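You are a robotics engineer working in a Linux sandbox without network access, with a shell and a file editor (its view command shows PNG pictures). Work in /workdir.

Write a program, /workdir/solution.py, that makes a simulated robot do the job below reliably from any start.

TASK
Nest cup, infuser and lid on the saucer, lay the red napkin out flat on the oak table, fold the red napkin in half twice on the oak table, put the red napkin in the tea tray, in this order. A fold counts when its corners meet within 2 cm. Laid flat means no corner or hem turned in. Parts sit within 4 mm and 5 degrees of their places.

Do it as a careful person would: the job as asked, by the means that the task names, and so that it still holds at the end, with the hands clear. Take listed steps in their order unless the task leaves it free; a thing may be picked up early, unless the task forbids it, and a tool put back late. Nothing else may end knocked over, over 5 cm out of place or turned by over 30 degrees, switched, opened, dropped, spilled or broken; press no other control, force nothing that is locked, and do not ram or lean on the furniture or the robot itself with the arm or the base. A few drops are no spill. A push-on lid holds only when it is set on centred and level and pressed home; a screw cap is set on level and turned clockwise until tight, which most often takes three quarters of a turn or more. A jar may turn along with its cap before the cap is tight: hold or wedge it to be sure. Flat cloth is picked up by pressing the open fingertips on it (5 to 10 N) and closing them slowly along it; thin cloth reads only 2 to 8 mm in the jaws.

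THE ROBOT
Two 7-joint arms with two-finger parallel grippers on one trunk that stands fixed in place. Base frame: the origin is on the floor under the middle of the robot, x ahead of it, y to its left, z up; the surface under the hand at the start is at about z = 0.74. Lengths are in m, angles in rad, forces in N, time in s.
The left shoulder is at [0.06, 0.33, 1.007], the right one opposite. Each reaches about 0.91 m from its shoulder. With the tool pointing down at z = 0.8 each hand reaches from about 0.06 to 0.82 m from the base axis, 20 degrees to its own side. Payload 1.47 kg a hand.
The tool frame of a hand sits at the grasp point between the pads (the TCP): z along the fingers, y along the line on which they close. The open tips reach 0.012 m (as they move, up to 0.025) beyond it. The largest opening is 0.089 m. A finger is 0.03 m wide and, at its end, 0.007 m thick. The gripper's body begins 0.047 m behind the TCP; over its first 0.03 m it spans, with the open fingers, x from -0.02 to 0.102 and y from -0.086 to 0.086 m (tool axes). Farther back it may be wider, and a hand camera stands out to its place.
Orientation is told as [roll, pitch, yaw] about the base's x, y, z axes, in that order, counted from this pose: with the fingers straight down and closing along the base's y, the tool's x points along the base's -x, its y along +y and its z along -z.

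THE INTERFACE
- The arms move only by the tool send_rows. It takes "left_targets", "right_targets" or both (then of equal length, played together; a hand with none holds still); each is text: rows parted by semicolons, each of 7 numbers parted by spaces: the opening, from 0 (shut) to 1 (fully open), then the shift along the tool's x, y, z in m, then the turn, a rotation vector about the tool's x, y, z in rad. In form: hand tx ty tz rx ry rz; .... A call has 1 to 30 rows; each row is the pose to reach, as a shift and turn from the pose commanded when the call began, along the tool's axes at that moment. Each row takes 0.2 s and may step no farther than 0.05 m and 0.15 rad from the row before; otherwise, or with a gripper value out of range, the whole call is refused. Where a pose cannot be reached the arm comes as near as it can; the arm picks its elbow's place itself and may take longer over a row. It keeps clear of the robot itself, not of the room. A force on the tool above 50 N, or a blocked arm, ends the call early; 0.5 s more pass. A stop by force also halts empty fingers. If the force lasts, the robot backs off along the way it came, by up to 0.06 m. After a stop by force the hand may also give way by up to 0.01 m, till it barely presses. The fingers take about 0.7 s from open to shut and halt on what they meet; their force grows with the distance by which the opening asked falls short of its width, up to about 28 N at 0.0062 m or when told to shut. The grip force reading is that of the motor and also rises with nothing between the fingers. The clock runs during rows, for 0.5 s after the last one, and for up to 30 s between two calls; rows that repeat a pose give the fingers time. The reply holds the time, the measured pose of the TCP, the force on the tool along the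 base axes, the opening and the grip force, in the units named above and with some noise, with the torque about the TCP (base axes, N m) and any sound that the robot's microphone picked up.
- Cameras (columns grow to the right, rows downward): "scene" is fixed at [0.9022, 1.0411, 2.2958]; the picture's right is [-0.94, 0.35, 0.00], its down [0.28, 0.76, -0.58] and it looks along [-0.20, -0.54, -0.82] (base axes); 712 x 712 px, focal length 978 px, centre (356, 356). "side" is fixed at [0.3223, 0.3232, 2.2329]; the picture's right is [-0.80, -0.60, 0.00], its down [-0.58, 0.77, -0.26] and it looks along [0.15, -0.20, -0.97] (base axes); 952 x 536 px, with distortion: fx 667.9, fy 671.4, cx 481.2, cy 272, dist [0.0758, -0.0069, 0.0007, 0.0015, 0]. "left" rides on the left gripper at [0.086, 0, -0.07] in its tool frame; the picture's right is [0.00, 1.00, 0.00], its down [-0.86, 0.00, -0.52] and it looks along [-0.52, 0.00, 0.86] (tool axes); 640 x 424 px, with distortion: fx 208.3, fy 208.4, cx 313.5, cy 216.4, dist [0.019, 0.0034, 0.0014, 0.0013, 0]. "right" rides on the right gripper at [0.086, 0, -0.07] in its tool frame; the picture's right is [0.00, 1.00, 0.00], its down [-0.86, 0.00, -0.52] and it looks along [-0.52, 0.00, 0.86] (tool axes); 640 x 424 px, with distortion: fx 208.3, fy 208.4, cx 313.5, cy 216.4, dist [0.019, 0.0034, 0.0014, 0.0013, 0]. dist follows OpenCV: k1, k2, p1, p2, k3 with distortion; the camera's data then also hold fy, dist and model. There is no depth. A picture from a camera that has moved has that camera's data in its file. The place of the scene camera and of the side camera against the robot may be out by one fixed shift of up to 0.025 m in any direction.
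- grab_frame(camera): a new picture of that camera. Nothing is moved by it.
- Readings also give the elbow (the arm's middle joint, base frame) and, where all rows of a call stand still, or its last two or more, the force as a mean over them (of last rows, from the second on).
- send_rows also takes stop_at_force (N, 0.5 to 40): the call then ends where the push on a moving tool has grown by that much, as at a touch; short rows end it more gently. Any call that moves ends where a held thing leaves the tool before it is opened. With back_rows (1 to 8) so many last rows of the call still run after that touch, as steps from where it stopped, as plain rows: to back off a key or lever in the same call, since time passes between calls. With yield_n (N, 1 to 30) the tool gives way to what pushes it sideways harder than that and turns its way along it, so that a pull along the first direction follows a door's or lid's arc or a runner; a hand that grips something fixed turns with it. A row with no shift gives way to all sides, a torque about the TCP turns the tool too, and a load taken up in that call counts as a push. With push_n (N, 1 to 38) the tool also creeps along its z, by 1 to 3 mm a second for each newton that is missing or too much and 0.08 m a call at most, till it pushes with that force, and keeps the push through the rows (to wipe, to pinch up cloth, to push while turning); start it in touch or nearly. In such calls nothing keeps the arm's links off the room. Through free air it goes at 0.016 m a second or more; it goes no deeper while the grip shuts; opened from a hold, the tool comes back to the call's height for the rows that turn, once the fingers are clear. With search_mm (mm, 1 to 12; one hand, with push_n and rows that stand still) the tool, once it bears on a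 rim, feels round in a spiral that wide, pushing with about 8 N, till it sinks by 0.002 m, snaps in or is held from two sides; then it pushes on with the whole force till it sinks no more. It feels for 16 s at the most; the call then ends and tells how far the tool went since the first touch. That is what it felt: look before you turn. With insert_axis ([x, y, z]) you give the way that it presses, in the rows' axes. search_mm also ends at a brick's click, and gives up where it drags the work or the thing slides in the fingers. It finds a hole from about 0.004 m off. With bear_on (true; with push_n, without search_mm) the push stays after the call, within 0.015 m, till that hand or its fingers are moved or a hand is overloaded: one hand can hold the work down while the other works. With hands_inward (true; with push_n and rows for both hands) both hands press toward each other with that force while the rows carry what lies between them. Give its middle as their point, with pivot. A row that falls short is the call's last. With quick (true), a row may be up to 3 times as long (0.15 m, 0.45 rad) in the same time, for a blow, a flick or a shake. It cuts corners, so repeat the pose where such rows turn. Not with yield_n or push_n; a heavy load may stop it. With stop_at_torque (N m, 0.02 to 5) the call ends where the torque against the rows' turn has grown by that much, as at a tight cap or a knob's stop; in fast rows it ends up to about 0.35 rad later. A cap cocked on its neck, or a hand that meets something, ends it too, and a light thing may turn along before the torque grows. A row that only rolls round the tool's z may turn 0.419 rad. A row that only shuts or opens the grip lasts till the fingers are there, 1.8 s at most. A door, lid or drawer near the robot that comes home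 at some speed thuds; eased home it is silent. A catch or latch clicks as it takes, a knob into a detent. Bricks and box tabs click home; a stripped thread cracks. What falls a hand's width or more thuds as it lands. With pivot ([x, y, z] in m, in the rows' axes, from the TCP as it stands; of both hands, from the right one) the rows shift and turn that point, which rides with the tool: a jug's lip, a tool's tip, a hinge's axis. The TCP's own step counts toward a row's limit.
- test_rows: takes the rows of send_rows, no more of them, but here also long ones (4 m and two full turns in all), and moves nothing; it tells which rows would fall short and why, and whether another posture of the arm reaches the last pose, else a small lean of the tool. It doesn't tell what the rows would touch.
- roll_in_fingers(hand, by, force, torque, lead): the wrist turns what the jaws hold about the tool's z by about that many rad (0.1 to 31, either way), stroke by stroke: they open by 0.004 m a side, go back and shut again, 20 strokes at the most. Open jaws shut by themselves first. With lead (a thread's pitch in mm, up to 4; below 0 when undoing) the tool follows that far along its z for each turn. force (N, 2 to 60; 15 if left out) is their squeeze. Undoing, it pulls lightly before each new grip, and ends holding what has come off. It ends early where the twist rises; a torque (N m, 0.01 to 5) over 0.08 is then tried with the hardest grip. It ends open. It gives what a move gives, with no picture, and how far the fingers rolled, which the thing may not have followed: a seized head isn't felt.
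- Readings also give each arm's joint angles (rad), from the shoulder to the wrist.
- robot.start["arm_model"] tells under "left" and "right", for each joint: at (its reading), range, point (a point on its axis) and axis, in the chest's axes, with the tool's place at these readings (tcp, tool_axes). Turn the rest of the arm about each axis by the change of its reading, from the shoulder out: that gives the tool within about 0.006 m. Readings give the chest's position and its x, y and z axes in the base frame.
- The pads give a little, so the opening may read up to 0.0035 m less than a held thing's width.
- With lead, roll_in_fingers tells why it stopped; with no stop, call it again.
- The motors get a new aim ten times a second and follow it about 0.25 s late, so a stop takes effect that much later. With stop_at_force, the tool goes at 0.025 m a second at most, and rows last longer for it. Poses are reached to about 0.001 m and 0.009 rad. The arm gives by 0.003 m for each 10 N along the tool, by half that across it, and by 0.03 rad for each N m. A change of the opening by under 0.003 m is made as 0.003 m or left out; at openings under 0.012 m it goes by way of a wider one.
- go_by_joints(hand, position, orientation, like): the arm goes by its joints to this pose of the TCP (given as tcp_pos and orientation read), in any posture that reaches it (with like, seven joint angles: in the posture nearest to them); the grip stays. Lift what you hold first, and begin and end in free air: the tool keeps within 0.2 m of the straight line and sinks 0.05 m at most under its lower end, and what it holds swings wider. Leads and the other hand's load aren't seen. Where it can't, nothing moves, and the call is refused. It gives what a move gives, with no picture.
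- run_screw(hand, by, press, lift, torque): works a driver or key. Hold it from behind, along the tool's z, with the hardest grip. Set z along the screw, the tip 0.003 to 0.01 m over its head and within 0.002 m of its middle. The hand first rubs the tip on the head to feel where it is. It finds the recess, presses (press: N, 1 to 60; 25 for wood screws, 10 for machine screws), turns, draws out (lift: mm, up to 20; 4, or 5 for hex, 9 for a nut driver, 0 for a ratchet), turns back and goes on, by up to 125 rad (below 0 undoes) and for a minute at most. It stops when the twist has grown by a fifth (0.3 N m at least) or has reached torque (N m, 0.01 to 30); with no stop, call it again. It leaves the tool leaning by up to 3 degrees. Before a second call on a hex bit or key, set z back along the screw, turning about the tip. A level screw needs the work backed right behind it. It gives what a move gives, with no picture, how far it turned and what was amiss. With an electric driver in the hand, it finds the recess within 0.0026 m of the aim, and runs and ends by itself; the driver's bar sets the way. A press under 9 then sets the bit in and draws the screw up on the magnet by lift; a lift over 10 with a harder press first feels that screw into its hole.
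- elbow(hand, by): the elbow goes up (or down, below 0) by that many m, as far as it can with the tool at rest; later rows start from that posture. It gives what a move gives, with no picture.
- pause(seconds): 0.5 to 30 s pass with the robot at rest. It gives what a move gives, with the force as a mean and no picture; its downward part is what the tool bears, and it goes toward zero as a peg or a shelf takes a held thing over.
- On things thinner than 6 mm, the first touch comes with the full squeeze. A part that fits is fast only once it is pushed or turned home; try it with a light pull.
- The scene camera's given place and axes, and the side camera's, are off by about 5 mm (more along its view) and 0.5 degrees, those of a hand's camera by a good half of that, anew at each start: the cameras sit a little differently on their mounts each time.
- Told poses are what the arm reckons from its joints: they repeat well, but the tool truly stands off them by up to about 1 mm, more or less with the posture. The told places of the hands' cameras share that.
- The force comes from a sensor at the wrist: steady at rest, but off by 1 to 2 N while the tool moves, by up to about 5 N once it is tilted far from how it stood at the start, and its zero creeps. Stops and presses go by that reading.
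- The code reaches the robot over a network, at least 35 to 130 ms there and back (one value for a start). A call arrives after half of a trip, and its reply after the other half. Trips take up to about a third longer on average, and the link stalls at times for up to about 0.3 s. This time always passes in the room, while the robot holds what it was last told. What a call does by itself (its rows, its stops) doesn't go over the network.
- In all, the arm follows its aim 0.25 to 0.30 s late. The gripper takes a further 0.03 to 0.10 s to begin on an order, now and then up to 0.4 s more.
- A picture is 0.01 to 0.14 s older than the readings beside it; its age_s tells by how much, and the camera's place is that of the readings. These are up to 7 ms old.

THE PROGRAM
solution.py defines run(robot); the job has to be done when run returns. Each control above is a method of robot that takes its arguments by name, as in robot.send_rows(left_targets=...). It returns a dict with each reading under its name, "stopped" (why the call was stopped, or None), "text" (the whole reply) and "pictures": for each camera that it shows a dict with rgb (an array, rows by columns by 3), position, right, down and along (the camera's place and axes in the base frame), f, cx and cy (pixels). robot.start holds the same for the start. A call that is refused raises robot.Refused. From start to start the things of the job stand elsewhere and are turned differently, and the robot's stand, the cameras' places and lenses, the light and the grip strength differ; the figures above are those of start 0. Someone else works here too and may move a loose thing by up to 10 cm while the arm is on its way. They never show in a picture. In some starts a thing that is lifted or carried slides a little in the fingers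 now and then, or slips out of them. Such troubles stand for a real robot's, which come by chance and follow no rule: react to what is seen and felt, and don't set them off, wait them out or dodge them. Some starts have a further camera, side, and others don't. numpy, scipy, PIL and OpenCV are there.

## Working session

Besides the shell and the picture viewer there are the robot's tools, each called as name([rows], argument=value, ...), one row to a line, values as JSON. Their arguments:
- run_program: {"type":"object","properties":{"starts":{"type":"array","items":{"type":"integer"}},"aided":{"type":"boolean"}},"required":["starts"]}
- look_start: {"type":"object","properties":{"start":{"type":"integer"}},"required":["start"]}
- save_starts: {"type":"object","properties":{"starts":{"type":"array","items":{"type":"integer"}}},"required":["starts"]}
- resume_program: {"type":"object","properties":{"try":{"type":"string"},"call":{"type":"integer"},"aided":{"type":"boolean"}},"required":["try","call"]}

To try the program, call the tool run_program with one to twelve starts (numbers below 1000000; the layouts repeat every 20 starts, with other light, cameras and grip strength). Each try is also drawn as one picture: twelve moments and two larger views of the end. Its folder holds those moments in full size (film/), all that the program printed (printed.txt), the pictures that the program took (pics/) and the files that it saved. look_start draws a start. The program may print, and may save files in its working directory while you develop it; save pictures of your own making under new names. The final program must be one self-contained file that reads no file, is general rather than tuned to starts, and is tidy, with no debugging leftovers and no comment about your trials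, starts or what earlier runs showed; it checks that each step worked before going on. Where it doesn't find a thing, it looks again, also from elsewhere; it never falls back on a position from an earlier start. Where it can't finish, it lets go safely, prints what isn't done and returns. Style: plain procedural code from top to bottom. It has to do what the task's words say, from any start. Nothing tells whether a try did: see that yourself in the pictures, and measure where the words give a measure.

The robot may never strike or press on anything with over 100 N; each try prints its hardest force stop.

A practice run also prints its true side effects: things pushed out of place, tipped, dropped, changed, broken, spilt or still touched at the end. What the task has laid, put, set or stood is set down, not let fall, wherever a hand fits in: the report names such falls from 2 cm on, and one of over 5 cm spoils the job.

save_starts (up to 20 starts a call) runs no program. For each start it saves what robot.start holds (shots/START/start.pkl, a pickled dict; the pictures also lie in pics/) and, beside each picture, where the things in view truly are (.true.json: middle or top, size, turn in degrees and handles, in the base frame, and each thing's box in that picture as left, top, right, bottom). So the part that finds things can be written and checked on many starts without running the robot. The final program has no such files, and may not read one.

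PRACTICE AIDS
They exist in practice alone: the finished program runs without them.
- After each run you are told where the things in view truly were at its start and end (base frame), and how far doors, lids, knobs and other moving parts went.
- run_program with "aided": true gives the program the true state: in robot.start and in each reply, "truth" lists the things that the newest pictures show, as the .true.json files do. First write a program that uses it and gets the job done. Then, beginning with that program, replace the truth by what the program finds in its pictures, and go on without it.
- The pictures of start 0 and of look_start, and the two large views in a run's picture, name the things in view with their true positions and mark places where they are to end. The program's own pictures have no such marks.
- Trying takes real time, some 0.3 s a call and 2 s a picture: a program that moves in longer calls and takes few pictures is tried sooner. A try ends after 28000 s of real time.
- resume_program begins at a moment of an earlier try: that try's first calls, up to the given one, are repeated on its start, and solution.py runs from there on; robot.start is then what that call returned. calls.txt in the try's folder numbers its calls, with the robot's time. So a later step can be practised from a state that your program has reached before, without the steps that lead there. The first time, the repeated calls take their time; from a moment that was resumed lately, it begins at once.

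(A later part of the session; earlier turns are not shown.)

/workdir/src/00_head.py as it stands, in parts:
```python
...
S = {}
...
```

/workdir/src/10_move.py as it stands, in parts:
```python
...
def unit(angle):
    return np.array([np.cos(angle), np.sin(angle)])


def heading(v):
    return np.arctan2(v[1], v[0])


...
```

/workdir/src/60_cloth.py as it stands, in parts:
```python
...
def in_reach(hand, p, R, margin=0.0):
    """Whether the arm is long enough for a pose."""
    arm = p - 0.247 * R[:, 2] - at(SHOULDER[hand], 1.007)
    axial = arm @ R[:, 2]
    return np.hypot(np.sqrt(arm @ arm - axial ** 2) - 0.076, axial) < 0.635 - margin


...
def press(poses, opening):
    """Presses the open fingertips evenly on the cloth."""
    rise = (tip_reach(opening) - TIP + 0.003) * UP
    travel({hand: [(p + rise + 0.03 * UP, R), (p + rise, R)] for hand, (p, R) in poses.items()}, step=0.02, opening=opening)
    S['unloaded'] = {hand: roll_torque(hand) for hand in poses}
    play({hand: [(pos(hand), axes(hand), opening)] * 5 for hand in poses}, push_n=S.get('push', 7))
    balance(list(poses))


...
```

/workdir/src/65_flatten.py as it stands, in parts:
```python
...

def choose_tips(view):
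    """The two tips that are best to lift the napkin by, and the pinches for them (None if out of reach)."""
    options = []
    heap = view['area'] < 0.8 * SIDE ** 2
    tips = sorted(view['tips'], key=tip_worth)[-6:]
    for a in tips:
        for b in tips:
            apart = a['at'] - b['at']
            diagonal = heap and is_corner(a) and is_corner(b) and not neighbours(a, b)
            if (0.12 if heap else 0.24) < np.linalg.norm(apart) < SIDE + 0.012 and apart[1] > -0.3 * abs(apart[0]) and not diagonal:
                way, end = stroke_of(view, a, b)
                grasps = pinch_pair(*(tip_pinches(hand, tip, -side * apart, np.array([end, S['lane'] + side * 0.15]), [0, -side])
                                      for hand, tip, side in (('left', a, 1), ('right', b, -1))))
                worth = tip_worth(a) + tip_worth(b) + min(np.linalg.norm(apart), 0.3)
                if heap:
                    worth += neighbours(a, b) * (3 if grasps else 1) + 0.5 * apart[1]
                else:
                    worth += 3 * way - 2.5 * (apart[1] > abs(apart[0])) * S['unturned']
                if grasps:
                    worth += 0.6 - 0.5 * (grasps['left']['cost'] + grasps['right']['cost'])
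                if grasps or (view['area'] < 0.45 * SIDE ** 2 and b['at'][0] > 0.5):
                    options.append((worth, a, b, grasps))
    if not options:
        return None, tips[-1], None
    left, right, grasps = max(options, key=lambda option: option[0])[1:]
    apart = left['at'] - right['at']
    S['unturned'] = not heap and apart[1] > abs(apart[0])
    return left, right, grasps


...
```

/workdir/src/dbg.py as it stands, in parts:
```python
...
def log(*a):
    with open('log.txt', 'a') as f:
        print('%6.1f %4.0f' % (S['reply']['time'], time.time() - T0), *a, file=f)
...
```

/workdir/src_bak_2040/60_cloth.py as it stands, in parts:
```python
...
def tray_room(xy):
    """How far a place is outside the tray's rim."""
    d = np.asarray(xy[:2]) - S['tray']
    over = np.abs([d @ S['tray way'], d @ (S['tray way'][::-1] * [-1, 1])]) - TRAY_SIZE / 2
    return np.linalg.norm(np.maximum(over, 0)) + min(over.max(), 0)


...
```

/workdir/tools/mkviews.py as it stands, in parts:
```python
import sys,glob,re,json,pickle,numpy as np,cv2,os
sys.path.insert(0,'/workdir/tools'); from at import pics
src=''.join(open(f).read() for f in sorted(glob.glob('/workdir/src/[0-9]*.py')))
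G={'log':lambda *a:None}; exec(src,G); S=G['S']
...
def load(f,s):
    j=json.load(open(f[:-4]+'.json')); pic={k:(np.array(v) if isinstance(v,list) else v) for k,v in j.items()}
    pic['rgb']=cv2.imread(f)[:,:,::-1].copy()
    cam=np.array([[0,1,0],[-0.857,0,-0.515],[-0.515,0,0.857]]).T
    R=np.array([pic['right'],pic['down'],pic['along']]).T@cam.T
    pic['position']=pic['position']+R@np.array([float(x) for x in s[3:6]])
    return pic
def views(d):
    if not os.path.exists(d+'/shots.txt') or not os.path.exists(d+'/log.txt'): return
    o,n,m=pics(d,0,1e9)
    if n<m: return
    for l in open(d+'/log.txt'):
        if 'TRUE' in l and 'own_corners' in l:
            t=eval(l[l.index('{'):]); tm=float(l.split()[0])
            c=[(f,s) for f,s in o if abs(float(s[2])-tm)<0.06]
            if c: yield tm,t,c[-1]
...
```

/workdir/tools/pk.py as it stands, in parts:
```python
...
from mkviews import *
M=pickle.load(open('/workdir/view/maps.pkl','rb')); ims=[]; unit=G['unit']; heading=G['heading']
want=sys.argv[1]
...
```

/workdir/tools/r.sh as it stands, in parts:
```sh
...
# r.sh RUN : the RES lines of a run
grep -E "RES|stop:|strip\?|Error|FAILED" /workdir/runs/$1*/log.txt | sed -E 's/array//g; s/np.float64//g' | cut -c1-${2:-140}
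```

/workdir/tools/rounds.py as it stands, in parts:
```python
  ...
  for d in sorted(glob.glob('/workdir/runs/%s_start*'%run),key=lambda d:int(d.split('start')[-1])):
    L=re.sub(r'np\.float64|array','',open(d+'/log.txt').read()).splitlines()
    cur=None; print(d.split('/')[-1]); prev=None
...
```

View /workdir/view/m.png

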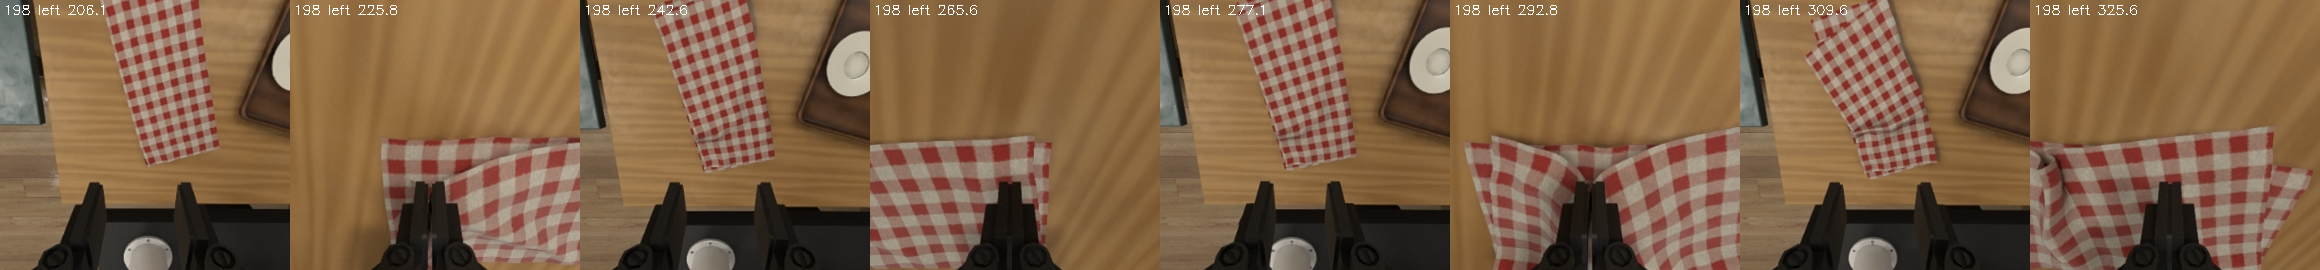

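```bash
cd /workdir; sed -i "s/push_n=S.get('push', 7))/push_n=7)/" src/60_cloth.py; grep -h -E "stop:" runs/188_start2[78]/log.txt | sed -E 's/array//g' | cut -c1-260 | head -8
cat > tools/arms.py <<'E'
import sys; sys.path.insert(0,'/workdir/tools')
from mkviews import *
for st in (20,27,28,33,34):
    d='/workdir/runs/188_start%d'%st; L=re.sub(r'np\.float64|array','',open(d+'/log.txt').read()).splitlines()
    l=[x for x in L if ' lane ' in x][0]; n=[float(x) for x in re.findall(r'-?\d+\.\d*',l.split('lane')[1])]
    S.update(lane=n[0],edge=n[2],stack=np.array(n[3:5]),tray=np.array(n[5:7]),tried=[],unturned=False); S['tray way']=G['unit'](np.radians(n[7]))
    idx=[i for i,x in enumerate(L) if 'TRUE  napkin' in x]
    for k,i in enumerate(idx):
        seg=L[i:idx[k+1] if k+1<len(idx) else None]
        if not any(' pair ' in x for x in seg): continue
        v=pickle.load(open(d+'/view%02d.pkl'%(k+1),'rb'))[0]
        a,b,g=G['choose_tips'](v); fail=any('out of r' in x for x in seg)
        if g:
            arms=[np.linspace(G['SHOULDER'][h],(g[h]['pose'][0]-0.247*g[h]['pose'][1][:,2])[:2],30) for h in G['HANDS']]
            D=np.linalg.norm(arms[0][:,None]-arms[1],axis=-1).min()
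            if D<0.25: print(st,k+1,'FAIL' if fail else 'ok  ','%.3f'%D,[(np.round(x['xy'],2),round(G['wrap'](x['yaw']),1),x['tilt']) for x in g.values()])
        S['tried']=S['tried']+[a['at'],b['at']] if fail else []
E
python tools/arms.py 2>&1 | sed -E 's/array//g; s/np.float64//g'
```

```text
  45.8   61    stop: stopped in row 8 (right hand): the force on the tool changed by as much as was asked; the commanded pose now lies on the row's line, as far along as the tool got {'right': ([ 0.4254, -0.0153,  0.8214])}
  75.8  100    stop: stopped in row 19 (right hand): the force on the tool changed by as much as was asked; the commanded pose now lies on the row's line, as far along as the tool got {'right': ([ 0.4243, -0.0161,  0.8495])}
 101.4  136    stop: stopped in row 7 (right hand): the force on the tool changed by as much as was asked; the commanded pose now lies on the row's line, as far along as the tool got {'right': ([ 0.4248, -0.0165,  0.8757])}
 294.3  655    stop: [('right hand out of reach, approached as far as the arm can', 'row 16 (row 16: the arm would meet the other arm; short by 0.029 m and 0.035 rad)')] {'right': ([0.2459, 0.1524, 0.9456])}
 295.3  656    stop: [('right hand out of reach, approached as far as the arm can', "row 2 (row 2: the arm would meet the robot's body; short by 0.021 m and 0.0 rad)")] {'right': ([0.2434, 0.1625, 0.8993])}
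 297.8  658    stop: [('right hand out of reach, approached as far as the arm can', 'row 2 (row 2: the arm would meet the other arm; short by 0.022 m and 0.0 rad)')] {'right': ([0.2443, 0.1617, 0.939 ])}
 310.3  671    stop: [('right hand out of reach, approached as far as the arm can', 'row 16 (row 16: the arm would meet the other arm; short by 0.012 m and 0.017 rad)')] {'right': ([0.2394, 0.1671, 0.9417])}
 311.1  672    stop: [('right hand out of reach, approached as far as the arm can', 'row 1 (row 1: the arm would meet the other arm; short by 0.029 m and 0.0 rad)')] {'right': ([0.2393, 0.1671, 0.9379])}
20 3 ok   0.150 [(([0.62, 0.06]), (-3.1), 0), (([0.35, 0.04]), (-3.0), -0.2)]
20 4 ok   0.134 [(([0.63, 0.09]), (-3.0), 0), (([0.32, 0.07]), (-3.0), 0)]
20 6 ok   0.135 [(([0.63, 0.32]), (-3.1), 0), (([0.35, 0.34]), (-1.6), -0.65)]
20 7 ok   0.150 [(([0.63, 0.08]), (-3.1), 0), (([0.33, 0.05]), (-3.0), 0)]
27 3 ok   0.175 [(([0.65, 0.33]), (-2.8), 0), (([0.4 , 0.21]), (-2.5), -0.35)]
27 4 ok   0.133 [(([0.63, 0.19]), (1.9), 0), (([0.37, 0.19]), (-2.9), -0.65)]
27 5 FAIL 0.130 [(([0.62, 0.2 ]), (-2.9), 0.2), (([0.32, 0.18]), (-3.1), -0.65)]
27 6 FAIL 0.130 [(([0.62, 0.2 ]), (-3.0), 0), (([0.32, 0.18]), (-3.1), -0.65)]
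27 8 ok   0.136 [(([0.62, 0.21]), (-2.9), 0), (([0.32, 0.17]), (-3.0), -0.5)]
27 10 ok   0.129 [(([0.6 , 0.19]), (1.7), -0.65), (([0.32, 0.2 ]), (3.1), -0.2)]
28 2 ok   0.134 [(([0.51, 0.38]), (-1.9), 0), (([0.37, 0.23]), (-1.9), 0)]
28 3 ok   0.244 [(([0.68, 0.37]), (-2.4), 0), (([0.58, 0.24]), (-1.5), -0.5)]
28 4 ok   0.130 [(([0.61, 0.19]), (2.5), 0), (([0.34, 0.18]), (-3.0), -0.65)]
28 5 FAIL 0.135 [(([0.61, 0.2 ]), (1.6), -0.65), (([0.32, 0.2 ]), (-3.1), -0.35)]
28 6 FAIL 0.132 [(([0.6, 0.2]), (1.7), -0.5), (([0.32, 0.2 ]), (-3.1), -0.5)]
28 8 FAIL 0.139 [(([0.6, 0.2]), (1.6), -0.65), (([0.32, 0.2 ]), (-3.1), -0.35)]
28 9 ok   0.133 [(([0.6, 0.2]), (1.7), -0.5), (([0.32, 0.2 ]), (-3.0), -0.35)]
28 10 FAIL 0.138 [(([0.62, 0.23]), (-2.9), 0), (([0.32, 0.19]), (-3.0), -0.65)]
28 12 FAIL 0.131 [(([0.61, 0.19]), (1.7), -0.5), (([0.32, 0.2 ]), (-3.1), -0.5)]
28 14 FAIL 0.128 [(([0.6 , 0.19]), (1.6), -0.65), (([0.31, 0.21]), (-3.1), -0.35)]
33 2 ok   0.211 [(([0.51, 0.3 ]), (-3.1), 0), (([0.38, 0.09]), (-2.2), 0)]
33 3 ok   0.172 [(([0.57, 0.22]), (-2.6), 0), (([0.32, 0.1 ]), (-2.1), 0)]
33 5 ok   0.132 [(([0.6 , 0.05]), (-3.0), 0), (([0.34, 0.06]), (3.1), -0.2)]
33 6 ok   0.145 [(([0.61, 0.1 ]), (3.0), 0), (([0.35, 0.05]), (-3.0), 0)]
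33 7 ok   0.134 [(([0.58, 0.09]), (3.0), 0), (([0.32, 0.1 ]), (-3.1), -0.35)]
33 8 ok   0.138 [(([0.62, 0.11]), (-3.0), 0), (([0.32, 0.1 ]), (-3.1), -0.2)]
34 4 ok   0.143 [(([0.58, 0.06]), (-3.0), 0), (([0.35, 0.05]), (-3.0), -0.2)]
34 5 ok   0.245 [(([0.33, 0.32]), (-1.4), 0), (([0.34, 0.07]), (-1.6), 0)]
34 6 ok   0.234 [(([0.31, 0.31]), (-3.0), 0), (([0.32, 0.08]), (-1.6), 0)]
34 7 ok   0.135 [(([0.6 , 0.09]), (-3.0), 0), (([0.3 , 0.09]), (3.1), -0.2)]
```

```bash
cd /workdir; cat > tools/fl.py <<'E'
import sys; sys.path.insert(0,'/workdir/tools')
from mkviews import *
M=pickle.load(open('/workdir/view/maps.pkl','rb')); unit=G['unit']; heading=G['heading']; rows=[]; ims=[]
for kind,d,tm,t,D,v in M:
    if kind!='flat' or v['area']<0.95*0.333**2: continue
    C=np.array(t['own_corners']); mid,al,size=G['oblong'](v)
    ways=[unit(heading(al)+np.pi/4+k*np.pi/2) for k in range(4)]
    tips=np.array([v['outline'][(v['outline']@w).argmax()] for w in ways])
    reach=np.array([(p-v['middle'])@w for p,w in zip(tips,ways)])
    c=np.array([C[((C[:,:2]-mid)@w).argmax()] for w in ways])
    tr=np.array([(p[:2]-v['middle'])@w for p,w in zip(c,ways)])
    sides=np.roll(tips,-1,0)-tips; ln=np.linalg.norm(sides,axis=1)
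    out=np.max([(v['outline']-p)@[s[1],-s[0]]/n for p,s,n in zip(tips,sides,ln)],axis=0)
    ts=np.linalg.norm(np.roll(c,-1,0)-c,axis=1)
    m=[max([q['match'] for q in v['tips'] if np.linalg.norm(q['at']-p)<0.02] or [0]) for p in tips]
    if min(m)>0.85 and ts.min()>0.325: print('.',int(1000*ln.min()),int(1000*out.max()),int(1000*out.min()),'%.2f'%(v['area']/0.333**2),end=' '); continue
    k=np.argmin(m) if ts.min()>0.325 else np.argmin(ts+np.roll(ts,1))
    w=ways[k]; a,b=unit(heading(w)+np.pi/4),unit(heading(w)-np.pi/4); o=v['middle']+0.2355*w
    g=np.arange(-0.09,0.02,0.0005); P=o+g[::-1,None,None]*a+g[None,:,None]*b
    ij=np.float32((P-v['corner'])/0.001); im=cv2.remap(v['top'],ij[...,1],ij[...,0],cv2.INTER_CUBIC)[:,:,::-1].copy()
    px=lambda p:(int(((p-o)@b+0.09)/0.0005),int(len(g)-1-((p-o)@a+0.09)/0.0005))
    for p in v['outline'][::3]: cv2.circle(im,px(p),1,(255,0,0),-1)
    cv2.circle(im,px(c[k,:2]),4,(0,255,0),2)
    cv2.putText(im,'%s T%d z%d m%.2f'%(d[:3],1000*ts.min(),1000*(c[k,2]-0.74),min(m)),(2,14),0,0.55,(255,255,255),2)
    cv2.putText(im,'l%d o%d/%d A%.3f'%(1000*ln.min(),1000*out.max(),1000*out.min(),v['area']/0.333**2),(2,212),0,0.55,(0,0,0),2); ims.append((ts.min(),im))
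ims=[i for _,i in sorted(ims,key=lambda x:-x[0])]
while len(ims)%9: ims.append(ims[0]*0)
cv2.imwrite('/workdir/view/m.png',np.vstack([np.hstack(ims[i:i+9]) for i in range(0,len(ims),9)]))
E
python tools/fl.py
```

```text
. 323 6 -3 0.98 . 326 7 -2 1.00 . 328 5 -5 1.00 . 330 6 -3 1.01 . 325 7 -4 1.00 . 325 8 -6 0.99 . 324 7 -6 0.99 . 323 6 -5 0.99 . 328 5 -4 1.00 . 321 5 -4 0.98 . 329 5 -3 1.00 . 327 8 -4 0.99 . 328 6 -4 1.00 . 327 4 -2 1.01 . 320 5 -5 0.97 . 327 5 -4 1.00 . 325 5 -3 0.99 . 329 4 -3 0.99 . 325 8 -5 0.99 . 325 5 -3 1.00 . 323 10 -5 0.99 . 324 4 -2 0.98 . 321 9 -3 0.99 . 324 7 -9 0.99 
```

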